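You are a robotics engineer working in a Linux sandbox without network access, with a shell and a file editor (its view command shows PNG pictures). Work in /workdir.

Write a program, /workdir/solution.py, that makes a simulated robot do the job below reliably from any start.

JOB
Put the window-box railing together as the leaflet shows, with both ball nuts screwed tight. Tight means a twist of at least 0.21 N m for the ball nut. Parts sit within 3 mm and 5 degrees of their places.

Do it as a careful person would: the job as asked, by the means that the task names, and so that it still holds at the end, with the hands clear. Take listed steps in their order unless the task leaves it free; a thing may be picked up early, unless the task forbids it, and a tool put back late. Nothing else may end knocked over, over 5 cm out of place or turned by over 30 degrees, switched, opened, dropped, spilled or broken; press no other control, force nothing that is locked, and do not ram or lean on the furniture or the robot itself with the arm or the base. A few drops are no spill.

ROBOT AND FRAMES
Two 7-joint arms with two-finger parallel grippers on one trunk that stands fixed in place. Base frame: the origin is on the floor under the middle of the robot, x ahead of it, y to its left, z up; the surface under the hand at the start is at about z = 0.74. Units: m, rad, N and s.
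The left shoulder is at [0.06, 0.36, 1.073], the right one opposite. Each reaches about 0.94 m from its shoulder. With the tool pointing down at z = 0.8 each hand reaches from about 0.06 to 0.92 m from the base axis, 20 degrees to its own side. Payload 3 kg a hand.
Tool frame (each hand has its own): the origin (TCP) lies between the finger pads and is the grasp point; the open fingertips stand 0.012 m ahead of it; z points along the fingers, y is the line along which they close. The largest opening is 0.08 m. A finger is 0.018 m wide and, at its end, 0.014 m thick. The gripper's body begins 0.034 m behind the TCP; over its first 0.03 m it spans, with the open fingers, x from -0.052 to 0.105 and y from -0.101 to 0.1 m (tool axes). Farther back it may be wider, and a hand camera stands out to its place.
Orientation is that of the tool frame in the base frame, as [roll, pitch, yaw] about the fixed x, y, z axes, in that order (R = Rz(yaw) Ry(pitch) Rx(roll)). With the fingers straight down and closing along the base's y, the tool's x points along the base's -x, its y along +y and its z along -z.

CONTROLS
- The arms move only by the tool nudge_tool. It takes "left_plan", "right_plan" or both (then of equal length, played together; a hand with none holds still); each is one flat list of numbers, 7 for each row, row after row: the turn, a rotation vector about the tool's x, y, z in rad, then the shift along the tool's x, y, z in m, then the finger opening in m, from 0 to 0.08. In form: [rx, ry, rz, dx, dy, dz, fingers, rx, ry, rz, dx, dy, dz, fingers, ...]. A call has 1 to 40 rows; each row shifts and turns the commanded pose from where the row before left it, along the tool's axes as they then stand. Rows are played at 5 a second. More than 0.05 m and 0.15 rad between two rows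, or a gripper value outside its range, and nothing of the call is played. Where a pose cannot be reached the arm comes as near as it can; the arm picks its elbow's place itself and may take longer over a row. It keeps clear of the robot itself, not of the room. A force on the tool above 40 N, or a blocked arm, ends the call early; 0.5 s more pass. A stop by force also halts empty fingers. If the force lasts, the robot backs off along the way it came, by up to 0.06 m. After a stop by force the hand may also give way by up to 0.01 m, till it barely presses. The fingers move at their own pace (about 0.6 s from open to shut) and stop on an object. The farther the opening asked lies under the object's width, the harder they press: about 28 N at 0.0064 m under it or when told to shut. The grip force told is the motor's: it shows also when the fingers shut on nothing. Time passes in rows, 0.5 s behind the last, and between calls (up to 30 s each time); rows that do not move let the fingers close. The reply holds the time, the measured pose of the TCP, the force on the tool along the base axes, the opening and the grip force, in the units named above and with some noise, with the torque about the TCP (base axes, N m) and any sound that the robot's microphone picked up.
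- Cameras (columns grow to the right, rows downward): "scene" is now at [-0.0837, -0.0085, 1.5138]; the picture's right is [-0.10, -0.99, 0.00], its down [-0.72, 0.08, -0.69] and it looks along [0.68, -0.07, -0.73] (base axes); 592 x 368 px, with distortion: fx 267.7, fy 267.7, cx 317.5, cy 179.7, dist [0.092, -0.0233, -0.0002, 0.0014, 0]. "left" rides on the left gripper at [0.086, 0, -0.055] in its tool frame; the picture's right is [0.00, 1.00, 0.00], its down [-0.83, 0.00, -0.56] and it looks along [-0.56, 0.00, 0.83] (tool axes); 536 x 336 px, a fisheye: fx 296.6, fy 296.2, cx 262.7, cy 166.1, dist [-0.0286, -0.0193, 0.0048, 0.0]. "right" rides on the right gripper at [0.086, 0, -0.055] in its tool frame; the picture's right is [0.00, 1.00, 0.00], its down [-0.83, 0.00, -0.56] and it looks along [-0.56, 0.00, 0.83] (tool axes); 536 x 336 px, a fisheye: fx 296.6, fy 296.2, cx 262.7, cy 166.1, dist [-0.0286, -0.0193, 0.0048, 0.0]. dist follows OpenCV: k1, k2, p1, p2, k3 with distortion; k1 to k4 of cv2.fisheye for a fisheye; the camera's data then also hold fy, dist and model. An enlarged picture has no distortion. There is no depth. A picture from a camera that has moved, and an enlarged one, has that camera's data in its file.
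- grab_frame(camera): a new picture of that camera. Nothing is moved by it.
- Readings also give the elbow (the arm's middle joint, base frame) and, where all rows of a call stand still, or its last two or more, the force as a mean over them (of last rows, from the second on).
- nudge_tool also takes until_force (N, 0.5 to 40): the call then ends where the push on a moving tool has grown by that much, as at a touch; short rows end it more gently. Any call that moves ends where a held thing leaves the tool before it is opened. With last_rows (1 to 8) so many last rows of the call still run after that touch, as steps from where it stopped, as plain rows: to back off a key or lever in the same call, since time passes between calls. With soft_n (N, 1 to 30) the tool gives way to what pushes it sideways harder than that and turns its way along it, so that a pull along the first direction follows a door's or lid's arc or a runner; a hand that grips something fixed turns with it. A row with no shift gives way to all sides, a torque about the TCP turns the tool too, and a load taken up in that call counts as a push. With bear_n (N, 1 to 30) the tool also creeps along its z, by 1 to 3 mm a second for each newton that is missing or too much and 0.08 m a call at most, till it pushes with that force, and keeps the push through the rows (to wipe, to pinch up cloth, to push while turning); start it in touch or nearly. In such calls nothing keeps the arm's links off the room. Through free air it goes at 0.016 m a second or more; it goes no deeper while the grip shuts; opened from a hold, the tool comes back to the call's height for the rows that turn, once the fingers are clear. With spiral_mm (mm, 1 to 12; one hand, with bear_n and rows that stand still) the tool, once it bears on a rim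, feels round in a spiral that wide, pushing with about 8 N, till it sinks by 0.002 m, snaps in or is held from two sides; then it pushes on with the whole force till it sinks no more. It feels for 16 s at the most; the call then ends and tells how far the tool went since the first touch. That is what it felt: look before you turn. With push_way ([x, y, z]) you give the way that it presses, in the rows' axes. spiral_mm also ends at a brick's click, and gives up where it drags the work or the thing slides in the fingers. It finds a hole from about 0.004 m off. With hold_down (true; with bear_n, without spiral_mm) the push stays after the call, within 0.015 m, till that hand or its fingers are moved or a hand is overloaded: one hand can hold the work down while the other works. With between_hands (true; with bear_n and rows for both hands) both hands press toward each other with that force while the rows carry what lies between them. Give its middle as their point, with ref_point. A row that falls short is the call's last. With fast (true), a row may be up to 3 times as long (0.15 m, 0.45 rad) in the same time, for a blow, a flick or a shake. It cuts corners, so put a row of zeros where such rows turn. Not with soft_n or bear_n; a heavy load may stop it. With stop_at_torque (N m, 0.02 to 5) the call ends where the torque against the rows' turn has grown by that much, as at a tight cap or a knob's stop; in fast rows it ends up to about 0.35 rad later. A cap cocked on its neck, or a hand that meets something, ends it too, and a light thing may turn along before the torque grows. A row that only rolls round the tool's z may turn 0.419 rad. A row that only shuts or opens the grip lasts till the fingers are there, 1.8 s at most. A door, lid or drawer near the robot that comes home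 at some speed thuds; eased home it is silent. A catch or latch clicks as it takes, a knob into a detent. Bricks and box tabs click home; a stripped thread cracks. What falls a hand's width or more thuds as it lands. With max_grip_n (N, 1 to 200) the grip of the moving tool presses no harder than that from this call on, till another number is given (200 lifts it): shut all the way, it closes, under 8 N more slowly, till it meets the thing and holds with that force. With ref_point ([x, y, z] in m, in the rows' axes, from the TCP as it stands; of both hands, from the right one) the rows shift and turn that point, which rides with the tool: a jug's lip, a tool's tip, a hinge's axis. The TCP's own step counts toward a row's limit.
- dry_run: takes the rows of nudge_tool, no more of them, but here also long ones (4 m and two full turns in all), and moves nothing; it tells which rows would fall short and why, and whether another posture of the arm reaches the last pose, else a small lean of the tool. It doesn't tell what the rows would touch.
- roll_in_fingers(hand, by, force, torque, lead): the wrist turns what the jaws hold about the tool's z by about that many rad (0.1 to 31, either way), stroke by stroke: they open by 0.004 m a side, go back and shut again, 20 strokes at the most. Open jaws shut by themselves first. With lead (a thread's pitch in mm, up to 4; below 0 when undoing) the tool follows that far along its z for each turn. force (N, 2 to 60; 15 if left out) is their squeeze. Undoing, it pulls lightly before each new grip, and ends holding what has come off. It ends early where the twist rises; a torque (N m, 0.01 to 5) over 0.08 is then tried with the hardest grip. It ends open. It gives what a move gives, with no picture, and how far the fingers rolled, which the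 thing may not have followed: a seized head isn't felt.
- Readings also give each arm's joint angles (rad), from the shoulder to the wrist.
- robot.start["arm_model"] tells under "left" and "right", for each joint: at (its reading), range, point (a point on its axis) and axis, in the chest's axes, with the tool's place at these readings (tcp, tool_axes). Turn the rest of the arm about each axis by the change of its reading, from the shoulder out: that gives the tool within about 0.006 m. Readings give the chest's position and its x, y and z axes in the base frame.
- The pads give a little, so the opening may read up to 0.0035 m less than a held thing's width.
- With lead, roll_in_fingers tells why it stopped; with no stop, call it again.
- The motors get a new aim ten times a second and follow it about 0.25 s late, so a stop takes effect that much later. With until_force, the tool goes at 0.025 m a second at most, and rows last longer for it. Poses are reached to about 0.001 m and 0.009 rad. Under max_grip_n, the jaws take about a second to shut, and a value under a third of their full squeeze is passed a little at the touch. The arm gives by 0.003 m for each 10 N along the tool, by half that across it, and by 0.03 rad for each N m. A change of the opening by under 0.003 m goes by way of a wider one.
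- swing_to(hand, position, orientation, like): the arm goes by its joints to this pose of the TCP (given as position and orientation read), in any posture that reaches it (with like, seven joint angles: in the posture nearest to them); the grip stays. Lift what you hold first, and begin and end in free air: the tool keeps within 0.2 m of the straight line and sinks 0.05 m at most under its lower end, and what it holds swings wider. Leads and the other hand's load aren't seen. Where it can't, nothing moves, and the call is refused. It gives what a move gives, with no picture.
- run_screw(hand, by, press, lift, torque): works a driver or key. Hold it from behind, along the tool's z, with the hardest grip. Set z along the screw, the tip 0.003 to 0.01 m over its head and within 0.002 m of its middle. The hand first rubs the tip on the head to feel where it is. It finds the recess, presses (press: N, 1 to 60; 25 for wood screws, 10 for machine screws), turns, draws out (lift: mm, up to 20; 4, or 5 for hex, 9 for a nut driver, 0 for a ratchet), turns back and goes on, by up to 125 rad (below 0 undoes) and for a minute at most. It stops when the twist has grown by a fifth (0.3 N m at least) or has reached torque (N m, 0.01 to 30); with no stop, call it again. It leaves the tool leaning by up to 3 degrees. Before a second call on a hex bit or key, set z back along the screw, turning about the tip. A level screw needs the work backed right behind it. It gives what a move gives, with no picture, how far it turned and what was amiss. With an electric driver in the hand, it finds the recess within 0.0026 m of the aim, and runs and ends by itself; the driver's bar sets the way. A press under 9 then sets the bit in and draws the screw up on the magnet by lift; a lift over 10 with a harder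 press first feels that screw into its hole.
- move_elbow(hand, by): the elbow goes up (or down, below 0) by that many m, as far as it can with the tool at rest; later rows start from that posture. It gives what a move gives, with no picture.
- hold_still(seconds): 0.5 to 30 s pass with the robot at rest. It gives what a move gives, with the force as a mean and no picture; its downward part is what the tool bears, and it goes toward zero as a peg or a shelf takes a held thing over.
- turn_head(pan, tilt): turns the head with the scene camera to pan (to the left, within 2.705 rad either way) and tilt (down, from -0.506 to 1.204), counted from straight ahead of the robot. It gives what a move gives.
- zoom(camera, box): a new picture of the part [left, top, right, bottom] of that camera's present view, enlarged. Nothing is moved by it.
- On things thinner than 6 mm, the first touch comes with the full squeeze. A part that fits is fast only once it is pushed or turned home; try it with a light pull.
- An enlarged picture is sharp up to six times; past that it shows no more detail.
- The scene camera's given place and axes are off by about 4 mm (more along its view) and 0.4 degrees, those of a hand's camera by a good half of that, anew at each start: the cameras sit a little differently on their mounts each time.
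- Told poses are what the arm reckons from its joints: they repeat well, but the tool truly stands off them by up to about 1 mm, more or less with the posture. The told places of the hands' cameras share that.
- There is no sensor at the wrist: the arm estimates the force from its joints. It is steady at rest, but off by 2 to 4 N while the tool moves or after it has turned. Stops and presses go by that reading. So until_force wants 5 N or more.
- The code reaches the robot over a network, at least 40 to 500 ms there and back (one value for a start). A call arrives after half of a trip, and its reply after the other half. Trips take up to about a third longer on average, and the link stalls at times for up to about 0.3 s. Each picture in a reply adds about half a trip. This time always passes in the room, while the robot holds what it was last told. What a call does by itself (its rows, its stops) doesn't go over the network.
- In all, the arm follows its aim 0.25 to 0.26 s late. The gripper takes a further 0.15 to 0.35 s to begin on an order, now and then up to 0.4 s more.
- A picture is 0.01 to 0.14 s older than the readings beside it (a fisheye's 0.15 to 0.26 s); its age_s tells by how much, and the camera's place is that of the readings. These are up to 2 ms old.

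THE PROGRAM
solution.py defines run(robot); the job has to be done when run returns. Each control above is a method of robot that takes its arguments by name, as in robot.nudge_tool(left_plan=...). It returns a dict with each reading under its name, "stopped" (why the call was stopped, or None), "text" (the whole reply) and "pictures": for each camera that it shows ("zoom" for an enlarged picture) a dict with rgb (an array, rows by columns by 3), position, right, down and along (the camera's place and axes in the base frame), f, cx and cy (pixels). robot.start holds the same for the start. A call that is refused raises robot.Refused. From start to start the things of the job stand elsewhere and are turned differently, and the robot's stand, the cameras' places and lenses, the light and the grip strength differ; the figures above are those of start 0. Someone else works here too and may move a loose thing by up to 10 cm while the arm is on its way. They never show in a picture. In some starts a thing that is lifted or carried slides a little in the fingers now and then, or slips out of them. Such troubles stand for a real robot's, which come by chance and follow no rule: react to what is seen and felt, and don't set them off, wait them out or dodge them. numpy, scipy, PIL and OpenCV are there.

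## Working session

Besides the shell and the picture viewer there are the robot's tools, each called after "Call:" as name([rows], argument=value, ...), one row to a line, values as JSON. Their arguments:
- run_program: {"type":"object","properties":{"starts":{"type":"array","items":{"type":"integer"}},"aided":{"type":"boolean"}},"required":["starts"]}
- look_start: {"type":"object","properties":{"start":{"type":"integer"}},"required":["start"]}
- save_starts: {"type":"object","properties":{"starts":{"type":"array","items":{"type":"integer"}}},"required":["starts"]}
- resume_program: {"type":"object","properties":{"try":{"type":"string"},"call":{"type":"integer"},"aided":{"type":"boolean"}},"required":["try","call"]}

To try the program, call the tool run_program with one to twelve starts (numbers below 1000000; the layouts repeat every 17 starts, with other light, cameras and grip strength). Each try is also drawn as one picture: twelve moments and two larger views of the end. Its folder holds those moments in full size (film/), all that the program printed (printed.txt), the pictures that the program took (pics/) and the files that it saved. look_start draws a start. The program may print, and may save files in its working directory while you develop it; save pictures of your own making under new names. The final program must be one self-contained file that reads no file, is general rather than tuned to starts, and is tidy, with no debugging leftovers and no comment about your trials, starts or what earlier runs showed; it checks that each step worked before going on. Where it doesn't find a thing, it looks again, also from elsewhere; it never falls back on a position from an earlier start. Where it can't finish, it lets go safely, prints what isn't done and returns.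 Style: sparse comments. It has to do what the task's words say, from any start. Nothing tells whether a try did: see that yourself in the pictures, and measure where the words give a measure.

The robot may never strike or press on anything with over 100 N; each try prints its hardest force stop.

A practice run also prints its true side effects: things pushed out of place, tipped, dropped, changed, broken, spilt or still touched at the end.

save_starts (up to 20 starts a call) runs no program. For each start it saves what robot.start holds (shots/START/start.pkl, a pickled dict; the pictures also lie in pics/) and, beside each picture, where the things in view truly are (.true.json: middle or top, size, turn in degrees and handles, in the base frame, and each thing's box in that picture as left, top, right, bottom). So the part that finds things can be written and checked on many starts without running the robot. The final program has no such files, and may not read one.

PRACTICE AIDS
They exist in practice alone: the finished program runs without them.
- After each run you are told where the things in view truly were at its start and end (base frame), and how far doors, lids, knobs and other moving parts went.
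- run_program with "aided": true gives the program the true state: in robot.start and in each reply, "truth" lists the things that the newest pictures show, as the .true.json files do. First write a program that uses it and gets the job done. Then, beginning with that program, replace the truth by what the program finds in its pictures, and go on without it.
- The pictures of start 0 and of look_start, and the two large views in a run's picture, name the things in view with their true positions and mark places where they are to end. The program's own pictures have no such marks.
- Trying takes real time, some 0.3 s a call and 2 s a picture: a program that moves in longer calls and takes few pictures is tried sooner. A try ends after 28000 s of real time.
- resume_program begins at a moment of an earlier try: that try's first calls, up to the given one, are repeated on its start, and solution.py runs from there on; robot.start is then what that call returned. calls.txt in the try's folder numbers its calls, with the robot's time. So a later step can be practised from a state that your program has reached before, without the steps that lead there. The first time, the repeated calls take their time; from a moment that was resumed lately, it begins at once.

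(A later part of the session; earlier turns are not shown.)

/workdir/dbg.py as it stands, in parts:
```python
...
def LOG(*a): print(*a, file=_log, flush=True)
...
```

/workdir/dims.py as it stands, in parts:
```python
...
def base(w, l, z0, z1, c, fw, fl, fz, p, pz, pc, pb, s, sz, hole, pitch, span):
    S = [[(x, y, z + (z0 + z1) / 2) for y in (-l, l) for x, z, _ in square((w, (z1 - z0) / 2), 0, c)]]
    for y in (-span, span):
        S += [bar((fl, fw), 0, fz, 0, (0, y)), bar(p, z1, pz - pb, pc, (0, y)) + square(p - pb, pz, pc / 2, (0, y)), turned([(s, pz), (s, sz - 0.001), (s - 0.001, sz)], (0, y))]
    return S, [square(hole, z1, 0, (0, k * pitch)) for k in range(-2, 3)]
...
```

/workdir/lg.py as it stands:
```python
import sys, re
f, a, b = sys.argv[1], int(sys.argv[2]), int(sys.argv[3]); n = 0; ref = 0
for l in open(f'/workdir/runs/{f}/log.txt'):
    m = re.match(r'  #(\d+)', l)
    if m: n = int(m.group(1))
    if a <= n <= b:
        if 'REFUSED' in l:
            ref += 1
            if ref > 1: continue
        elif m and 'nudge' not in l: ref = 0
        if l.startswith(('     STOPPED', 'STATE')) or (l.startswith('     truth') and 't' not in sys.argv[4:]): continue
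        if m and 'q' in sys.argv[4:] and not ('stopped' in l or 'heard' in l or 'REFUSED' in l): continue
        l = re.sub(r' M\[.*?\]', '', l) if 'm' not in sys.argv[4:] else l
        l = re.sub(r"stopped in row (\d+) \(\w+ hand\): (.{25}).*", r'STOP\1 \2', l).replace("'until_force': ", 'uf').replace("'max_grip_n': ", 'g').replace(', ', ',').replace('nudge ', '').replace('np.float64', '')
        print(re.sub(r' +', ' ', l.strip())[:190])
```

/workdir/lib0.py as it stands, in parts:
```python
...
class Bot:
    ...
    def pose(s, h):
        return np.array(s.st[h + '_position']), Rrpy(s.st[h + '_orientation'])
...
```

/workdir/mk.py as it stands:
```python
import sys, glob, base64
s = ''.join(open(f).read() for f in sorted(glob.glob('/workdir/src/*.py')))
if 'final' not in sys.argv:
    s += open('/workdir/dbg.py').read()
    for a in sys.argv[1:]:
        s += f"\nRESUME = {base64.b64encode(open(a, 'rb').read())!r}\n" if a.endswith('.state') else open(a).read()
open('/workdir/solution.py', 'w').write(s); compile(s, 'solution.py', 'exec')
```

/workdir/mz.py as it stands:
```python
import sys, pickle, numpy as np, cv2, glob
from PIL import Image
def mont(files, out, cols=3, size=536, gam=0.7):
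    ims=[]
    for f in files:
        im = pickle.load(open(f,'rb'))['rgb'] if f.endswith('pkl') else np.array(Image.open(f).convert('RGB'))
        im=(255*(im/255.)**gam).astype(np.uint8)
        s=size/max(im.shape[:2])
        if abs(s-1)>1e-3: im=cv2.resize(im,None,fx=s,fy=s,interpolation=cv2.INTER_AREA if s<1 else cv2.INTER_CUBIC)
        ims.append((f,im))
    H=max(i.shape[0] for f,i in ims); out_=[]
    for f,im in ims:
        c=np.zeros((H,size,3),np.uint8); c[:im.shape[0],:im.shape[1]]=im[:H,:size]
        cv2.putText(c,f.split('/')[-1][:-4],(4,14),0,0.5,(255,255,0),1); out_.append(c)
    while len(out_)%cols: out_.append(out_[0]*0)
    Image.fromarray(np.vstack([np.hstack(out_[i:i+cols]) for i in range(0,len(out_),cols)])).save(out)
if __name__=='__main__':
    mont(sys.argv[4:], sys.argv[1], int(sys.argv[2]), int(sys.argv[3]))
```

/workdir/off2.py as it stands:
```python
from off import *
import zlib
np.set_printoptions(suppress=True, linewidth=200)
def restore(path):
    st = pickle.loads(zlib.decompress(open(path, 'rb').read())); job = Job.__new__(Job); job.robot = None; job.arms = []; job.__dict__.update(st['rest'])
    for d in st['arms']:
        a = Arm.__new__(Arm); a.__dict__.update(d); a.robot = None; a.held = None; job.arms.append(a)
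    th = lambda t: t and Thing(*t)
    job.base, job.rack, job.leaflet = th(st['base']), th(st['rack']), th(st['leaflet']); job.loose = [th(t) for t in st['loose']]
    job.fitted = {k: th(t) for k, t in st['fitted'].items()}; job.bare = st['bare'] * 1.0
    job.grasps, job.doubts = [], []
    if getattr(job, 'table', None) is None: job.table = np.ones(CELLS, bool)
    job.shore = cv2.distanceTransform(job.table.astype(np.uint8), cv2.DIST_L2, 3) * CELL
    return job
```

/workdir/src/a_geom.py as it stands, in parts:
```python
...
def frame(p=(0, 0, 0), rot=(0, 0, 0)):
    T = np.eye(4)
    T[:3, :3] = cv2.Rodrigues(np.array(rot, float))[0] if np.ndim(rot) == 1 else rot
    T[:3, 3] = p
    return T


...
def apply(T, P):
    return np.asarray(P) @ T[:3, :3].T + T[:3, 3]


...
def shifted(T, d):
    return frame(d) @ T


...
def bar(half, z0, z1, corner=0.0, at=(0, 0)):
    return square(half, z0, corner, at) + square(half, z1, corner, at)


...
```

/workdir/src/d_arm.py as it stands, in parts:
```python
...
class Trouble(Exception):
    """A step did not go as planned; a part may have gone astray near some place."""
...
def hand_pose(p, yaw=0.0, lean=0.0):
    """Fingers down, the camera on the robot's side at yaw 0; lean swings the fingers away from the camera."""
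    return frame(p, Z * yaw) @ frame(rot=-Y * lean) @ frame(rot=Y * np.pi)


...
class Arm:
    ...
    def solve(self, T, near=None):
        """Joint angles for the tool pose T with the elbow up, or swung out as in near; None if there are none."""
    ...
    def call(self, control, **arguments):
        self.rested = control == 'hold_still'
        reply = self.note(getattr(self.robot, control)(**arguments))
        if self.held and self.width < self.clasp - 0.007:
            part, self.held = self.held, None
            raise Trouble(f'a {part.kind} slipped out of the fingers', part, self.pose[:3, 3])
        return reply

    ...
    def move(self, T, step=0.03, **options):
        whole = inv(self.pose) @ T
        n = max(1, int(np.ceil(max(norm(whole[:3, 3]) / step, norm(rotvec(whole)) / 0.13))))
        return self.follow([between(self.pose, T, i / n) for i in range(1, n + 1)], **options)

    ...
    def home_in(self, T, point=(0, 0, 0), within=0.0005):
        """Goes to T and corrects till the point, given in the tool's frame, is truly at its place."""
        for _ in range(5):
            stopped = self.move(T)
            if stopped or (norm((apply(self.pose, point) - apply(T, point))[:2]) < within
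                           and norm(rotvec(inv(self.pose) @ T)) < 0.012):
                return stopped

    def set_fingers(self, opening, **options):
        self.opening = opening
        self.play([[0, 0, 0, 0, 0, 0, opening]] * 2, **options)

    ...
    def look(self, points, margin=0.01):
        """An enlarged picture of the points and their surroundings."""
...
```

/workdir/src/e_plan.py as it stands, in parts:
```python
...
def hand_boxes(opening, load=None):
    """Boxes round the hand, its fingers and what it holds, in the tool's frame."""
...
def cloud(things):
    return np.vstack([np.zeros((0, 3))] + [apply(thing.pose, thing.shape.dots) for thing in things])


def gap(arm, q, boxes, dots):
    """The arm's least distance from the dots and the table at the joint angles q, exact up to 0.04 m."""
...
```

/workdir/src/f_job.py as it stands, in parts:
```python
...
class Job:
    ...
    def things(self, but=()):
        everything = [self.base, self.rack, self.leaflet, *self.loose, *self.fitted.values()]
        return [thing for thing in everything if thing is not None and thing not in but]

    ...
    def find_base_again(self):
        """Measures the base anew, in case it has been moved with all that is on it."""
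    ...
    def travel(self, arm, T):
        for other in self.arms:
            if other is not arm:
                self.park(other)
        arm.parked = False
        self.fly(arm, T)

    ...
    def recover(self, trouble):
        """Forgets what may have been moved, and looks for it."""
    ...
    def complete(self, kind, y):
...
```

```bash
cd /workdir && ls runs/028_start44/*.state | tail -5; cat > t31.py <<'E'
from t20 import *
job = restore('runs/028_start44/s0661.state')
print(job.base.pose[:3,3], job.leaflet.pose[:3,3], [ (p.kind, p.middle) for p in job.loose])
for arm in job.arms:
  for lean in (-1.2, -1.05, -0.9):
    for h in (0.052, 0.06, 0.07, 0.08, 0.1):
        T = job.base.pose @ hand_pose((0, 0, h), np.pi, lean) @ frame(-Z*0.002)
        dots = cloud(job.things([job.fitted['picket', 0.0], job.fitted['picket collar', 0.0]]))
        q = arm.solve(T)
        print(arm.name, lean, h, None if q is None else (q.round(2), round(gap(arm, q, hand_boxes(0.034), dots), 4)))
E
python3 t31.py
```

```text
runs/028_start44/s0642.state
runs/028_start44/s0661.state
runs/028_start44/s0665.state
runs/028_start44/s0680.state
runs/028_start44/s0697.state
[0.64003854 0.00088538 0.74      ] [ 0.83178894 -0.21869559  0.74      ] [('finial', array([ 0.68132378, -0.08986659,  0.751     ]))]
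right -1.2 0.052 (array([ 0.67,  0.76,  0.  ,  1.9 , -2.26,  0.85, -0.39]), np.float64(0.0))
right -1.2 0.06 (array([ 0.67,  0.74,  0.  ,  1.91, -2.26,  0.84, -0.4 ]), np.float64(0.0036))
right -1.2 0.07 (array([ 0.67,  0.72,  0.  ,  1.92, -2.25,  0.84, -0.41]), np.float64(0.0))
right -1.2 0.08 (array([ 0.66,  0.69,  0.  ,  1.93, -2.24,  0.83, -0.43]), np.float64(0.0))
right -1.2 0.1 (array([ 0.66,  0.64,  0.  ,  1.95, -2.23,  0.81, -0.45]), np.float64(0.0042))
right -1.05 0.052 (array([ 0.63,  0.74,  0.  ,  1.87, -2.17,  0.67, -0.51]), np.float64(0.0))
right -1.05 0.06 (array([ 0.63,  0.72,  0.  ,  1.88, -2.16,  0.66, -0.52]), np.float64(0.0))
right -1.05 0.07 (array([ 0.63,  0.7 ,  0.  ,  1.89, -2.15,  0.66, -0.53]), np.float64(0.0))
right -1.05 0.08 (array([ 0.63,  0.67,  0.  ,  1.9 , -2.14,  0.65, -0.55]), np.float64(0.0))
right -1.05 0.1 (array([ 0.62,  0.63,  0.  ,  1.92, -2.11,  0.63, -0.59]), np.float64(0.0))
right -0.9 0.052 (array([ 0.59,  0.73,  0.  ,  1.83, -2.01,  0.5 , -0.68]), np.float64(0.0))
right -0.9 0.06 (array([ 0.59,  0.71,  0.  ,  1.84, -2.  ,  0.5 , -0.7 ]), np.float64(0.0))
right -0.9 0.07 (array([ 0.59,  0.69,  0.  ,  1.85, -1.98,  0.49, -0.72]), np.float64(0.0))
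right -0.9 0.08 (array([ 0.58,  0.67,  0.  ,  1.87, -1.97,  0.49, -0.74]), np.float64(0.0))
right -0.9 0.1 (array([ 0.58,  0.63,  0.  ,  1.89, -1.93,  0.48, -0.78]), np.float64(0.0))
left -1.2 0.052 (array([ 0.67,  0.76,  0.  ,  1.9 , -2.27,  0.85, -0.39]), np.float64(0.0))
left -1.2 0.06 (array([ 0.66,  0.74,  0.  ,  1.91, -2.27,  0.84, -0.4 ]), np.float64(0.0036))
left -1.2 0.07 (array([ 0.66,  0.71,  0.  ,  1.93, -2.26,  0.83, -0.41]), np.float64(0.0))
left -1.2 0.08 (array([ 0.66,  0.69,  0.  ,  1.94, -2.25,  0.83, -0.42]), np.float64(0.0))
left -1.2 0.1 (array([ 0.66,  0.64,  0.  ,  1.96, -2.24,  0.81, -0.45]), np.float64(0.0042))
left -1.05 0.052 (array([ 0.63,  0.74,  0.  ,  1.87, -2.18,  0.67, -0.5 ]), np.float64(0.0))
left -1.05 0.06 (array([ 0.63,  0.72,  0.  ,  1.88, -2.17,  0.66, -0.51]), np.float64(0.0))
left -1.05 0.07 (array([ 0.62,  0.69,  0.  ,  1.89, -2.16,  0.65, -0.53]), np.float64(0.0))
left -1.05 0.08 (array([ 0.62,  0.67,  0.  ,  1.9 , -2.15,  0.64, -0.55]), np.float64(0.0))
left -1.05 0.1 (array([ 0.62,  0.63,  0.  ,  1.92, -2.12,  0.63, -0.58]), np.float64(0.0))
left -0.9 0.052 (array([ 0.58,  0.73,  0.  ,  1.83, -2.03,  0.5 , -0.67]), np.float64(0.0))
left -0.9 0.06 (array([ 0.58,  0.71,  0.  ,  1.84, -2.01,  0.5 , -0.69]), np.float64(0.0))
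left -0.9 0.07 (array([ 0.58,  0.69,  0.  ,  1.86, -2.  ,  0.49, -0.71]), np.float64(0.0))
left -0.9 0.08 (array([ 0.58,  0.67,  0.  ,  1.87, -1.98,  0.48, -0.73]), np.float64(0.0))
left -0.9 0.1 (array([ 0.58,  0.62,  0.  ,  1.89, -1.94,  0.47, -0.78]), np.float64(0.0))
```

```bash
cd /workdir && cat > exp11.py <<'E'

def _assemble(self):
    arm = self.arms[0]
    T = self.base.pose @ hand_pose((0, 0, 0.078), np.pi, -1.2) @ frame(-Z * 0.002)
    arm.opening = 0.026
    self.travel(arm, T @ frame(-Z * 0.055))
    arm.home_in(T @ frame(-Z * 0.03), within=0.001)
    arm.move(T, step=0.01, until_force=8)
    arm.set_fingers(0, max_grip_n=200)
    way = self.base.pose[:3, 0]
    for d in (0.01, 0.03, 0.05, 0.08, 0.05, 0.0, -0.03):
        arm.move(shifted(T, way * d), step=0.005, until_force=30)
        arm.call('hold_still', seconds=0.5); LOG('  force', arm.force)
        arm.look(apply(shifted(self.base.pose, way * d), bar(0.1, 0, 0.1)))
    arm.set_fingers(0.026)
    arm.move(arm.pose @ frame(-Z * 0.055))
    for thing in (self.base, *self.fitted.values()): thing.pose = shifted(thing.pose, way * d)
    self.find_base_again()
    self.recover(Trouble('x', self.loose[0]))
    self.complete('finial', 0.112)
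Job.assemble = _assemble
E
python3 mk.py runs/028_start44/s0661.state exp11.py
```

```text
(no output)
```

Call:
resume_program(try="028_start44", call=661)

```text
start 44: the program ran to its end; ended at 1532 s after 53 calls; force stops 0; side effects: none; picture: runs/029_start44/film.png
truly, at the start (base frame, m): picket middle [0.524, 0.306, 0.848], turned -95.0 degrees; small collar middle [0.446, -0.186, 0.748], turned -100.0 degrees; finial middle [0.592, -0.439, 0.768], turned 172.0 degrees; picket middle [0.576, 0.301, 0.848], turned -95.0 degrees; small collar middle [0.665, -0.377, 0.748], turned 32.0 degrees; finial middle [0.735, -0.256, 0.768], turned 129.0 degrees; picket middle [0.628, 0.296, 0.848], turned -95.0 degrees; small collar middle [0.511, -0.283, 0.748], turned -43.0 degrees; finial middle [0.734, -0.458, 0.768], turned -8.0 degrees; picket middle [0.68, 0.292, 0.848], turned -95.0 degrees; small collar middle [0.517, -0.345, 0.748], turned 66.0 degrees; finial middle [0.583, -0.532, 0.768], turned -60.0 degrees; picket middle [0.731, 0.287, 0.848], turned -95.0 degrees; small collar middle [0.585, -0.295, 0.748], turned -106.0 degrees; finial middle [0.735, -0.083, 0.768], turned -112.0 degrees; top rail middle [0.527, -0.045, 0.747], turned 95.0 degrees
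truly, at the end (base frame, m): picket middle [0.614, 0.057, 0.851], turned -91.0 degrees; small collar middle [0.612, -0.054, 0.794], turned -1.0 degrees; finial middle [0.612, -0.054, 0.958], turned -91.0 degrees; picket middle [0.616, 0.114, 0.851], turned -1.0 degrees; small collar middle [0.615, 0.057, 0.794], turned 89.0 degrees; finial middle [0.613, 0.001, 0.958], turned 89.0 degrees; picket middle [0.612, -0.054, 0.851], turned -91.0 degrees; small collar middle [0.612, -0.111, 0.794], turned -1.0 degrees; finial middle [0.75, -0.091, 0.751], turned 89.0 degrees; picket middle [0.613, 0.002, 0.851], turned -1.0 degrees; small collar middle [0.613, 0.002, 0.794], turned 89.0 degrees; finial middle [0.611, -0.11, 0.958], turned -91.0 degrees; picket middle [0.611, -0.11, 0.851], turned -91.0 degrees; small collar middle [0.616, 0.114, 0.794], turned -91.0 degrees; finial middle [0.615, 0.056, 0.958], turned -91.0 degrees; top rail middle [0.613, 0.001, 0.923], turned 89.0 degrees
-1]: raise SystemError('repeats')
                                                                            ^^^^^^^^^^^^^^^^^^^^^^^^^^^^
SystemError: repeats

#702:no finial can be reached; #706:no finial can be reached; #710:no finial can be reached; #714:no finial can be reached; calls 714 pictures 117 sim 1529.2 real 327 cpu 89 rss 290
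```

```bash
cd /workdir && python3 lg.py 029_start44 662 703 m | cut -c1-190; python3 mz.py /tmp/m.png 4 400 $(ls runs/029_start44/v*.jpg | head -12)
```

```text
#662 1409.9 l 1 p[0.6411,0.0559,1.0396] w0.0325 F[0.4,-0.5,-0.3] M[0.04,0.15,-0.15] q[-0.0,1.7,0.0,1.1,-1.1]
#663 1412.8 swing l p[0.2994,0.6199,1.1494] w0.0325 F[-2.2,-1.5,0.1] M[0.04,-0.38,0.17] q[0.0,2.5,0.0,1.3,-0.2]
#664 1416.4 swing r p[0.5874,0.0011,1.0002] w0.0505 F[3.4,3.3,-4.3] M[-0.15,-0.49,-0.43] q[0.0,2.2,-2.0,0.7,-0.7]
#665 1417.7 r 4 p[0.5864,0.001,0.8392] w0.0264 F[1.7,0.6,-2.4] M[-0.06,-0.39,-0.19] q[0.0,2.1,-2.2,0.9,-0.4]
#666 1418.5 r 1 p[0.6097,0.0013,0.8291] w0.0264 F[3.1,1.7,-3.9] M[-0.26,-0.41,-0.2] q[0.0,2.0,-2.2,0.9,-0.4]
#667 1420.5 r 4 {uf8} p[0.6367,0.0001,0.819] w0.0264 F[-0.7,0.5,-1.9] M[0.06,-0.3,-0.18] q[0.0,1.9,-2.3,0.8,-0.4] ["STOP4 the force on the tool cha
#668 1421.9 r 2 {g200} p[0.6367,0.0,0.8191] w0.0119 F[-1.2,-0.4,-1.1] M[0.16,-0.19,-0.16] q[0.0,1.9,-2.3,0.8,-0.4]
#669 1423.0 r 3 {uf30} p[0.6417,0.0017,0.819] w0.0119 F[-15.4,-4.6,1.7] M[-0.02,-0.12,0.08] q[0.0,1.9,-2.3,0.8,-0.4]
force [-14.8 -4.3 1.1]
#672 1426.0 r 6 {uf30} p[0.6701,0.0033,0.8189] w0.0119 F[-7.7,2.8,2.0] M[-0.1,-0.22,-0.31] q[0.0,1.8,-2.2,0.8,-0.5]
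force [-7.2 3. 1.2]
#675 1428.5 r 4 {uf30} p[0.6885,0.0006,0.8189] w0.0119 F[-10.3,0.7,2.6] M[0.11,-1.06,-0.19] q[-0.0,1.8,-2.3,0.8,-0.5]
force [-9.6 1.2 1.8]
#678 1431.5 r 6 {uf30} p[0.7167,-0.0001,0.8186] w0.0119 F[-15.1,-4.7,1.3] M[0.1,-1.02,-0.01] q[-0.0,1.7,-2.3,0.7,-0.5]
force [-15. -4.8 1.3]
#681 1434.4 r 6 {uf30} p[0.6987,-0.003,0.8192] w0.0119 F[9.7,-0.5,0.6] M[0.25,-0.6,0.05] q[-0.0,1.7,-2.2,0.7,-0.5]
force [ 9.8 -0.3 0.4]
#684 1438.8 r 13 {uf30} p[0.6383,0.0002,0.82] w0.0119 F[8.6,-0.4,1.1] M[0.1,-0.07,-0.02] q[0.0,1.9,-2.2,0.8,-0.4]
force [ 8.3 -0.4 1.2]
#687 1441.9 r 7 {uf30} p[0.6079,0.0016,0.8192] w0.0119 F[7.2,-2.5,0.6] M[0.14,-0.03,0.03] q[0.0,2.0,-2.2,0.9,-0.4]
force [ 7. -2.3 0.6]
#690 1444.9 r 2 p[0.608,0.0016,0.8192] w0.0258 F[-0.1,-0.9,1.3] M[0.06,-0.05,-0.01] q[0.0,2.0,-2.2,0.9,-0.4]
#691 1445.8 r 2 p[0.5526,0.0026,0.8389] w0.0258 F[1.4,-2.2,-1.1] M[0.09,-0.25,0.17] q[0.1,2.2,-2.2,0.9,-0.4]
find_base_again
#692 1447.9 r 4 p[0.5527,0.0034,1.0012] w0.0795 F[1.1,0.5,-0.4] M[-0.06,-0.18,-0.16] q[0.1,2.3,-2.0,0.8,-0.7]
#693 1451.5 swing r p[0.4997,-0.0981,1.1423] w0.0795 F[-2.5,0.0,2.5] M[0.34,-0.15,-0.05] q[-0.0,1.8,0.1,1.6,0.5]
#696 1454.3 swing r p[0.5,0.1018,1.1422] w0.0795 F[-1.1,-2.0,3.1] M[0.28,-0.23,0.08] q[0.0,1.3,0.2,1.7,0.7]
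base [0.613 0.0008 0.8425] yaw -1 tilt 0
recover
look_round
#699 1457.7 swing r p[0.6353,-0.0879,1.07] w0.0795 F[-3.3,-0.6,3.6] M[0.18,-0.37,0.01] q[0.0,1.4,0.1,1.6,0.4]
inspect finial [ 0.7504 -0.0922 0.751 ] yaw -180 tilt 90
fit v111_inspect settle finial d[0.3,0.5,-0.0,0.0,-0.0,54.5] s 0.24 like 0.60 cl 0.11
fit v111_inspect settle finial d[-0.4,-0.1,-0.0,0.0,-0.0,22.6] s 0.69 like 0.97 cl 0.72
-> 0.69 finial [ 0.75 -0.0923 0.751 ] yaw -180 tilt 90 [-0. 1. 0.]
missing {}
finial [ 0.75 -0.0923 0.751 ] yaw -180 tilt 90
advance finial 0.112
TROUBLE no finial can be reached
recover
look_round
#703 1480.3 swing r p[0.704,-0.0901,1.0703] w0.0795 F[-3.4,-3.2,4.2] M[0.63,-0.34,-0.02] q[0.0,0.9,0.1,1.8,0.4]
inspect finial [ 0.7502 -0.0924 0.751 ] yaw -179 tilt 90
fit v113_inspect settle finial d[-0.1,-0.6,-0.0,-0.0,0.0,-0.5] s 0.42 like 0.66 cl 0.27
fit v113_inspect settle finial d[-0.4,0.1,-0.0,0.0,-0.0,18.8] s 0.84 like 0.96 cl 0.75
-> 0.84 finial [ 0.7497 -0.0923 0.751 ] yaw 180 tilt 90 [0. 1. 0.]
missing {}
finial [ 0.7497 -0.0923 0.751 ] yaw 180 tilt 90
advance finial 0.112
TROUBLE no finial can be reached
recover
look_round
```

View /tmp/m.png

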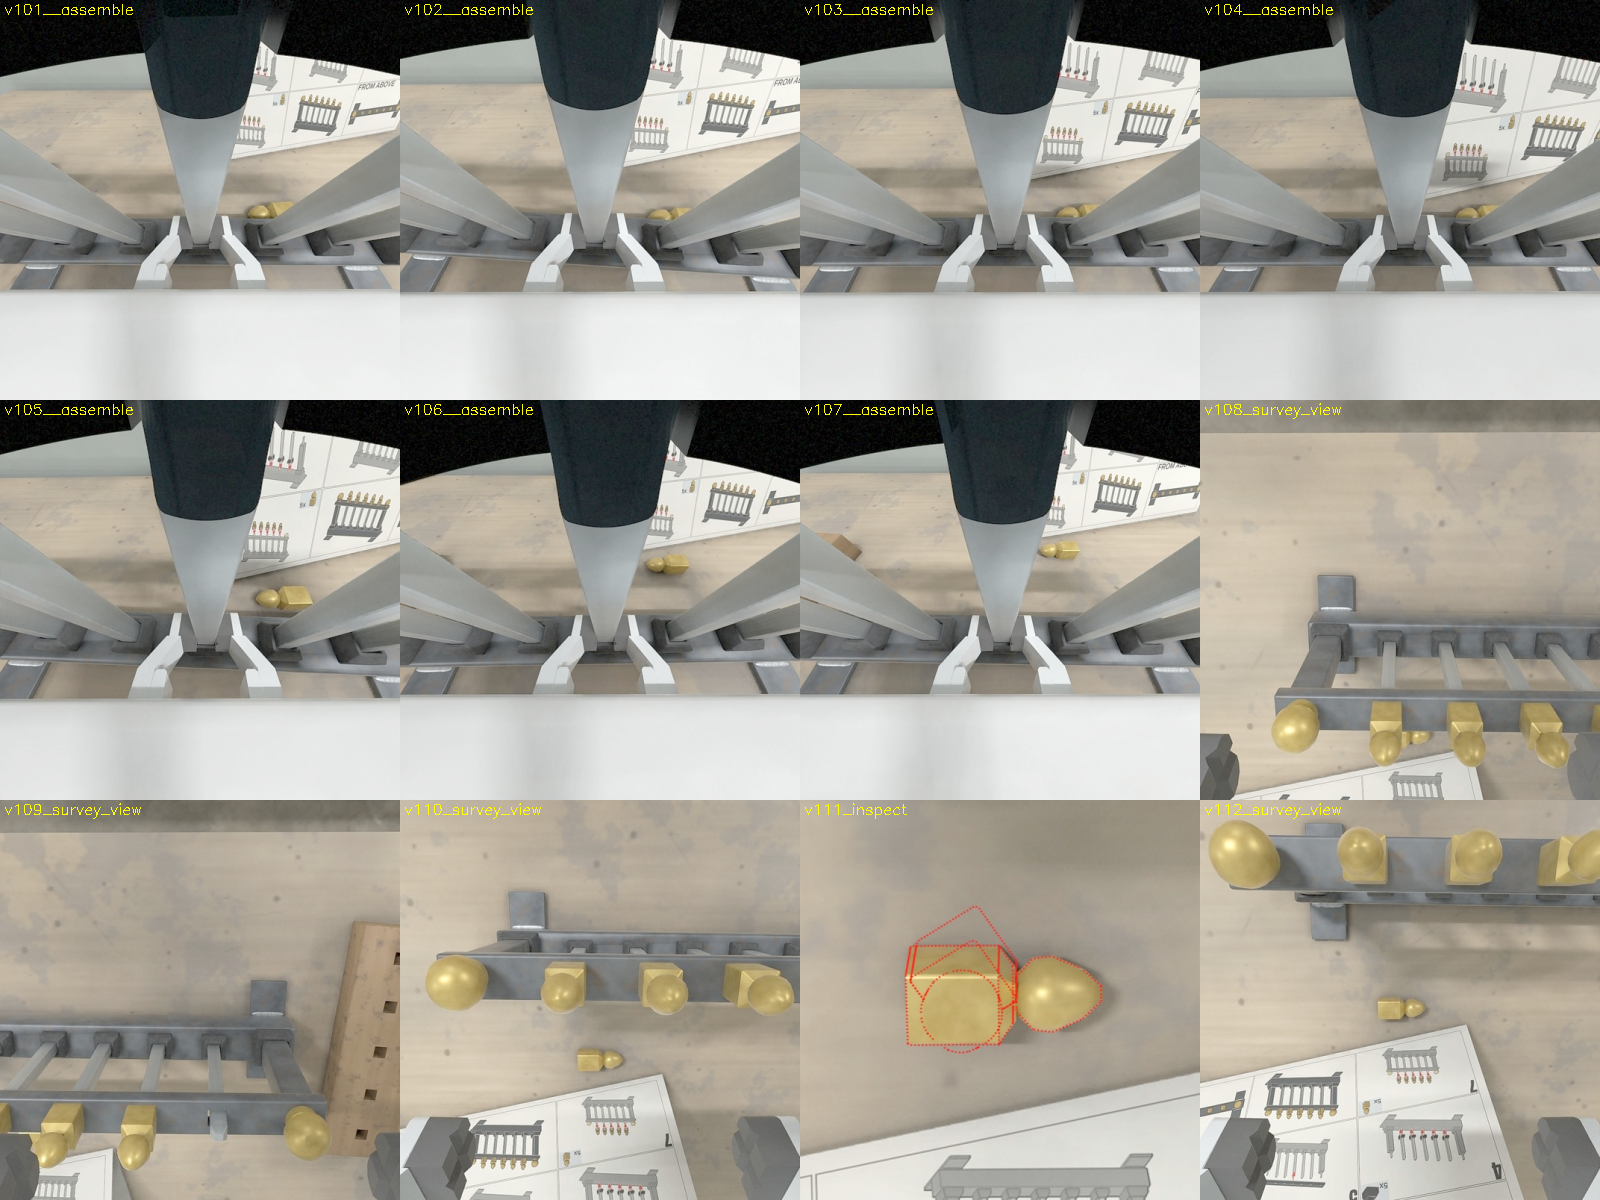

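```bash
cd /workdir && wc -l src/*.py && cat src/a_geom.py src/b_parts.py
```

```text
  140 src/a_geom.py
   91 src/b_parts.py
  330 src/c_view.py
  187 src/d_arm.py
  281 src/e_plan.py
  611 src/f_job.py
 1640 total
"""Assembles the window-box railing: post collars, pickets, picket collars, top rail, ball nuts, finials."""
import itertools
from collections import namedtuple

import cv2
import numpy as np
from scipy.spatial import ConvexHull
from scipy.spatial.transform import Rotation

TABLE = 0.74
X, Y, Z = np.eye(3)
norm = np.linalg.norm


# ---------------------------------------------------------------- poses (4 x 4 matrices)

def frame(p=(0, 0, 0), rot=(0, 0, 0)):
    T = np.eye(4)
    T[:3, :3] = cv2.Rodrigues(np.array(rot, float))[0] if np.ndim(rot) == 1 else rot
    T[:3, 3] = p
    return T


def inv(T):
    return frame(-T[:3, :3].T @ T[:3, 3], T[:3, :3].T)


def apply(T, P):
    return np.asarray(P) @ T[:3, :3].T + T[:3, 3]


def rotvec(R):
    return Rotation.from_matrix(R[:3, :3]).as_rotvec()


def upright(x, y, yaw=0.0, z=TABLE):
    return frame((x, y, z), Z * yaw)


def shifted(T, d):
    return frame(d) @ T


def yaw_of(T):
    return np.arctan2(T[1, 0], T[0, 0])


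def wrap(a, period=2 * np.pi):
    return (a + period / 2) % period - period / 2


def between(A, B, t):
    return frame(A[:3, 3] + t * (B[:3, 3] - A[:3, 3]), A[:3, :3] @ frame(rot=t * rotvec(inv(A) @ B))[:3, :3])


# ---------------------------------------------------------------- shapes

def square(half, z, corner=0.0, at=(0, 0)):
    a, b = np.broadcast_to(half, 2)
    if corner:
        quarter = [(a, b - corner), (a - corner, b), (corner - a, b), (-a, b - corner)]
    else:
        quarter = [(a, b), (-a, b)]
    return [(at[0] + s * x, at[1] + s * y, z) for s in (1, -1) for x, y in quarter]


def circle(r, z, at=(0, 0), n=24):
    return [(at[0] + r * np.cos(t), at[1] + r * np.sin(t), z) for t in np.arange(n) * 2 * np.pi / n]


def turned(profile, at=(0, 0)):
    return sum((circle(r, z, at) for r, z in profile), [])


def bar(half, z0, z1, corner=0.0, at=(0, 0)):
    return square(half, z0, corner, at) + square(half, z1, corner, at)


def box_gap(P, boxes):
    return norm(np.maximum(0, np.maximum(boxes[:, 0] - P[:, None], P[:, None] - boxes[:, 1])), axis=2).min(initial=1)


class Shape:
    """Convex solids, whose outlines show in a picture, and closed lines on their faces."""

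    def __init__(self, solids, marks=(), spacing=0.006):
        self.planes, ends, faces, dots, count = [], [], [], [], 0
        for points in solids:
            hull = ConvexHull(points)
            for corners in hull.points[hull.simplices]:
                n = int(2 * norm(np.ptp(corners, axis=0)) / spacing) + 1
                i, j = np.triu_indices(n + 1)
                dots.append(np.c_[i, j - i, n - j] @ corners / n)
            self.planes.append(np.unique(hull.equations.round(7), axis=0))
            for i, neighbours in enumerate(hull.neighbors):
                for j in neighbours:
                    if j > i and hull.equations[i, :3] @ hull.equations[j, :3] < 0.99995:
                        ends.append(count + np.intersect1d(hull.simplices[i], hull.simplices[j]))
                        faces.append(hull.equations[[i, j]])
            count += len(points)
        for points in marks:
            for i in range(len(points)):
                ends.append([count + i, count + (i + 1) % len(points)])
                faces.append([[0, 0, 0, 1], [0, 0, 0, -1]])
            count += len(points)
        self.solids = [np.array(s) for s in solids]
        self.corners = np.vstack(list(solids) + list(marks))
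        self.ends, self.faces = np.array(ends), np.array(faces)
        self.size = norm(np.ptp(self.corners, axis=0))
        self.bounds = np.array([[self.corners.min(0), self.corners.max(0)]])
        dots = np.vstack([self.corners] + dots)
        self.dots = dots[np.unique((dots / (spacing, spacing, spacing / 3)).round(), axis=0, return_index=True)[1]]

    def holds(self, P):
        return np.any([(P @ planes[:, :3].T + planes[:, 3]).max(-1) <= 0 for planes in self.planes], axis=0)

    def hides(self, eye, P):
        hidden = np.zeros(len(P), bool)
        ray = P - eye
        reach = 1 - 3e-4 / norm(ray, axis=1)
        for planes in self.planes:
            outside = planes[:, :3] @ eye + planes[:, 3] + 5e-5
            rate = ray @ planes[:, :3].T + 1e-12
            t = -outside / rate
            enter, leave = np.where(rate < 0, t, 0).max(1), np.where(rate > 0, t, 9).min(1)
            hidden |= enter < np.minimum(leave, reach)
        return hidden

    def outline(self, eye, step):
        """Edge numbers, fractions along them and points of the lines that show from eye."""
        front = self.faces @ np.append(eye, 1) > 0
        edges = np.flatnonzero(front[:, 0] != front[:, 1])
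        a, b = self.corners[self.ends[edges].T]
        along = np.cumsum(norm(b - a, axis=1))
        marks = np.arange(step / 2, along[-1], step)
        k = np.searchsorted(along, marks)
        t = 1 - (along[k] - marks) / norm(b - a, axis=1)[k]
        P = a[k] + t[:, None] * (b - a)[k]
        shown = ~self.hides(eye, P)
        return edges[k][shown], t[shown], P[shown]


# ---------------------------------------------------------------- the kit, each part standing on z = 0

HOLES = [0.056 * k for k in range(-2, 3)]
POSTS = [-0.175, 0.175]
TUBE_TOP, POST_TOP, STUD_TOP, HOLE_FLOOR = 0.0455, 0.1755, 0.205, 0.009
PICKET_LENGTH, RAIL_HEIGHT = 0.205, 0.014
PICKET_TOP, RAIL_TOP = HOLE_FLOOR + PICKET_LENGTH, POST_TOP + RAIL_HEIGHT
SLOTS, SLOT_FLOOR = [0.052 * k for k in range(-2, 3)], 0.006


def collar_shape(half, wall, top, height, hole):
    return Shape([bar(half, 0, wall, 0.0014) + square(top, height, 0.0014)], [square(hole, height, 0.0004)])


def base_shape():
    solids = [[(x, y, z + 0.0255) for y in (-0.1995, 0.1995) for x, z, _ in square((0.0195, 0.02), 0, 0.0014)]]
    for y in POSTS:
        solids += [bar((0.06, 0.0198), 0, 0.0053, at=(0, y)),
                   bar(0.0125, TUBE_TOP, POST_TOP - 0.0025, 0.0012, (0, y)) + square(0.01, POST_TOP, 0.0006, (0, y)),
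                   turned([(0.004, POST_TOP), (0.004, STUD_TOP - 0.001), (0.003, STUD_TOP)], (0, y))]
    return Shape(solids, [square(0.0062, TUBE_TOP, at=(0, y)) for y in HOLES])


SHAPES = {
    'base': base_shape(),
    'rack': Shape([bar((0.1325, 0.0403), 0, 0.04)]),
    'leaflet': Shape([[(x, y, z) for y in (-0.21, 0.21) for x, z in ((0, 0), (0.155, 0.257), (0.16, 0))]], spacing=0.02),
    'picket': Shape([bar(0.0027, 0, PICKET_LENGTH, 0.0002) + bar(0.006, 0.007, PICKET_LENGTH - 0.007, 0.0003)]),
    'rail': Shape([bar((0.0147, 0.195), 0, RAIL_HEIGHT - 0.001, 0.001) + square((0.0137, 0.194), RAIL_HEIGHT, 0.0005)],
                  [square(0.0067, RAIL_HEIGHT, at=(0, y)) for y in HOLES]
                  + [circle(0.0046, RAIL_HEIGHT, (0, y)) for y in POSTS]),
    'post collar': collar_shape(0.0194, 0.0114, 0.0158, 0.0187, 0.013),
    'picket collar': collar_shape(0.013, 0.0102, 0.0095, 0.0168, 0.0065),
    'finial': Shape([bar(0.011, 0, 0.026, 0.0009) + square(0.0065, 0.03, 0.0009),
                     turned([(0.005, 0.031), (0.0102, 0.0358), (0.011, 0.0412), (0.0073, 0.05), (0.0023, 0.0555)])],
                    [square(0.011, 0.026, 0.0009)]),
    'ball nut': Shape([turned([(0.0118, 0), (0.0118, 0.008)]),
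                       turned([(0.01, 0.009), (0.0159, 0.016), (0.0159, 0.0254), (0.0131, 0.0313), (0.0103, 0.0347),
                               (0.005, 0.0372)])]),
}


# places: along the base; seat: height of the part's foot when home; entry: height at which it meets the work;
# depth: how far it is pushed on from above; hold: height of the pads on the part; turns: in how many ways it fits;
# rests: the tilts at which it may lie on the table; rights: a tilt from which it falls upright.
Kind = namedtuple('Kind', 'places seat entry depth hold width turns rests rights')
LYING, FLAT = (0, np.pi / 2), (0, np.pi / 2, 2.05, np.pi)
KIT = {
    'post collar': Kind(POSTS, TUBE_TOP, STUD_TOP, 0.0425, 0.006, 0.0388, 4, FLAT, 0.6),
    'picket': Kind(HOLES, HOLE_FLOOR, TUBE_TOP, TUBE_TOP - HOLE_FLOOR, PICKET_LENGTH - 0.019, 0.012, 4, LYING[1:], 0),
    'picket collar': Kind(HOLES, TUBE_TOP, PICKET_TOP, 0.0425, 0.006, 0.026, 4, FLAT, 0.6),
    'rail': Kind([0.0], POST_TOP, PICKET_TOP, PICKET_TOP - POST_TOP, 0.0135, 0.03, 2, (0,), 0),
    'ball nut': Kind(POSTS, RAIL_TOP, STUD_TOP, 0.008, 0.02, 0.032, 8, (0, 1.35), 0.15),
    'finial': Kind(HOLES, RAIL_TOP, PICKET_TOP, PICKET_TOP - RAIL_TOP, 0.022, 0.022, 4, LYING, 0.17),
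}


class Thing:
    def __init__(self, kind, pose):
        self.kind, self.shape, self.pose = kind, SHAPES[kind], pose

    @property
    def corners(self):
        return apply(self.pose, self.shape.corners)

    @property
    def middle(self):
        return apply(self.pose, self.shape.bounds[0].mean(0))

    @property
    def tilt(self):
        return np.arccos(np.clip(self.pose[2, 2], -1, 1))

    @property
    def fallen(self):
        return self.tilt > 0.5

    def distance(self, P):
        return box_gap(apply(inv(self.pose), np.atleast_2d(P)), self.shape.bounds)

    def spun(self, angle):
        """The pose turned about the vertical through the middle."""
        return frame(self.middle, Z * angle) @ frame(-self.middle) @ self.pose


def resting(kind, tilt):
    """The pose of a part that is tilted about its x axis and lies centred on z = 0."""
    thing = Thing(kind, frame(rot=X * tilt))
    return shifted(thing.pose, -np.r_[thing.middle[:2], thing.corners[:, 2].min()])
```

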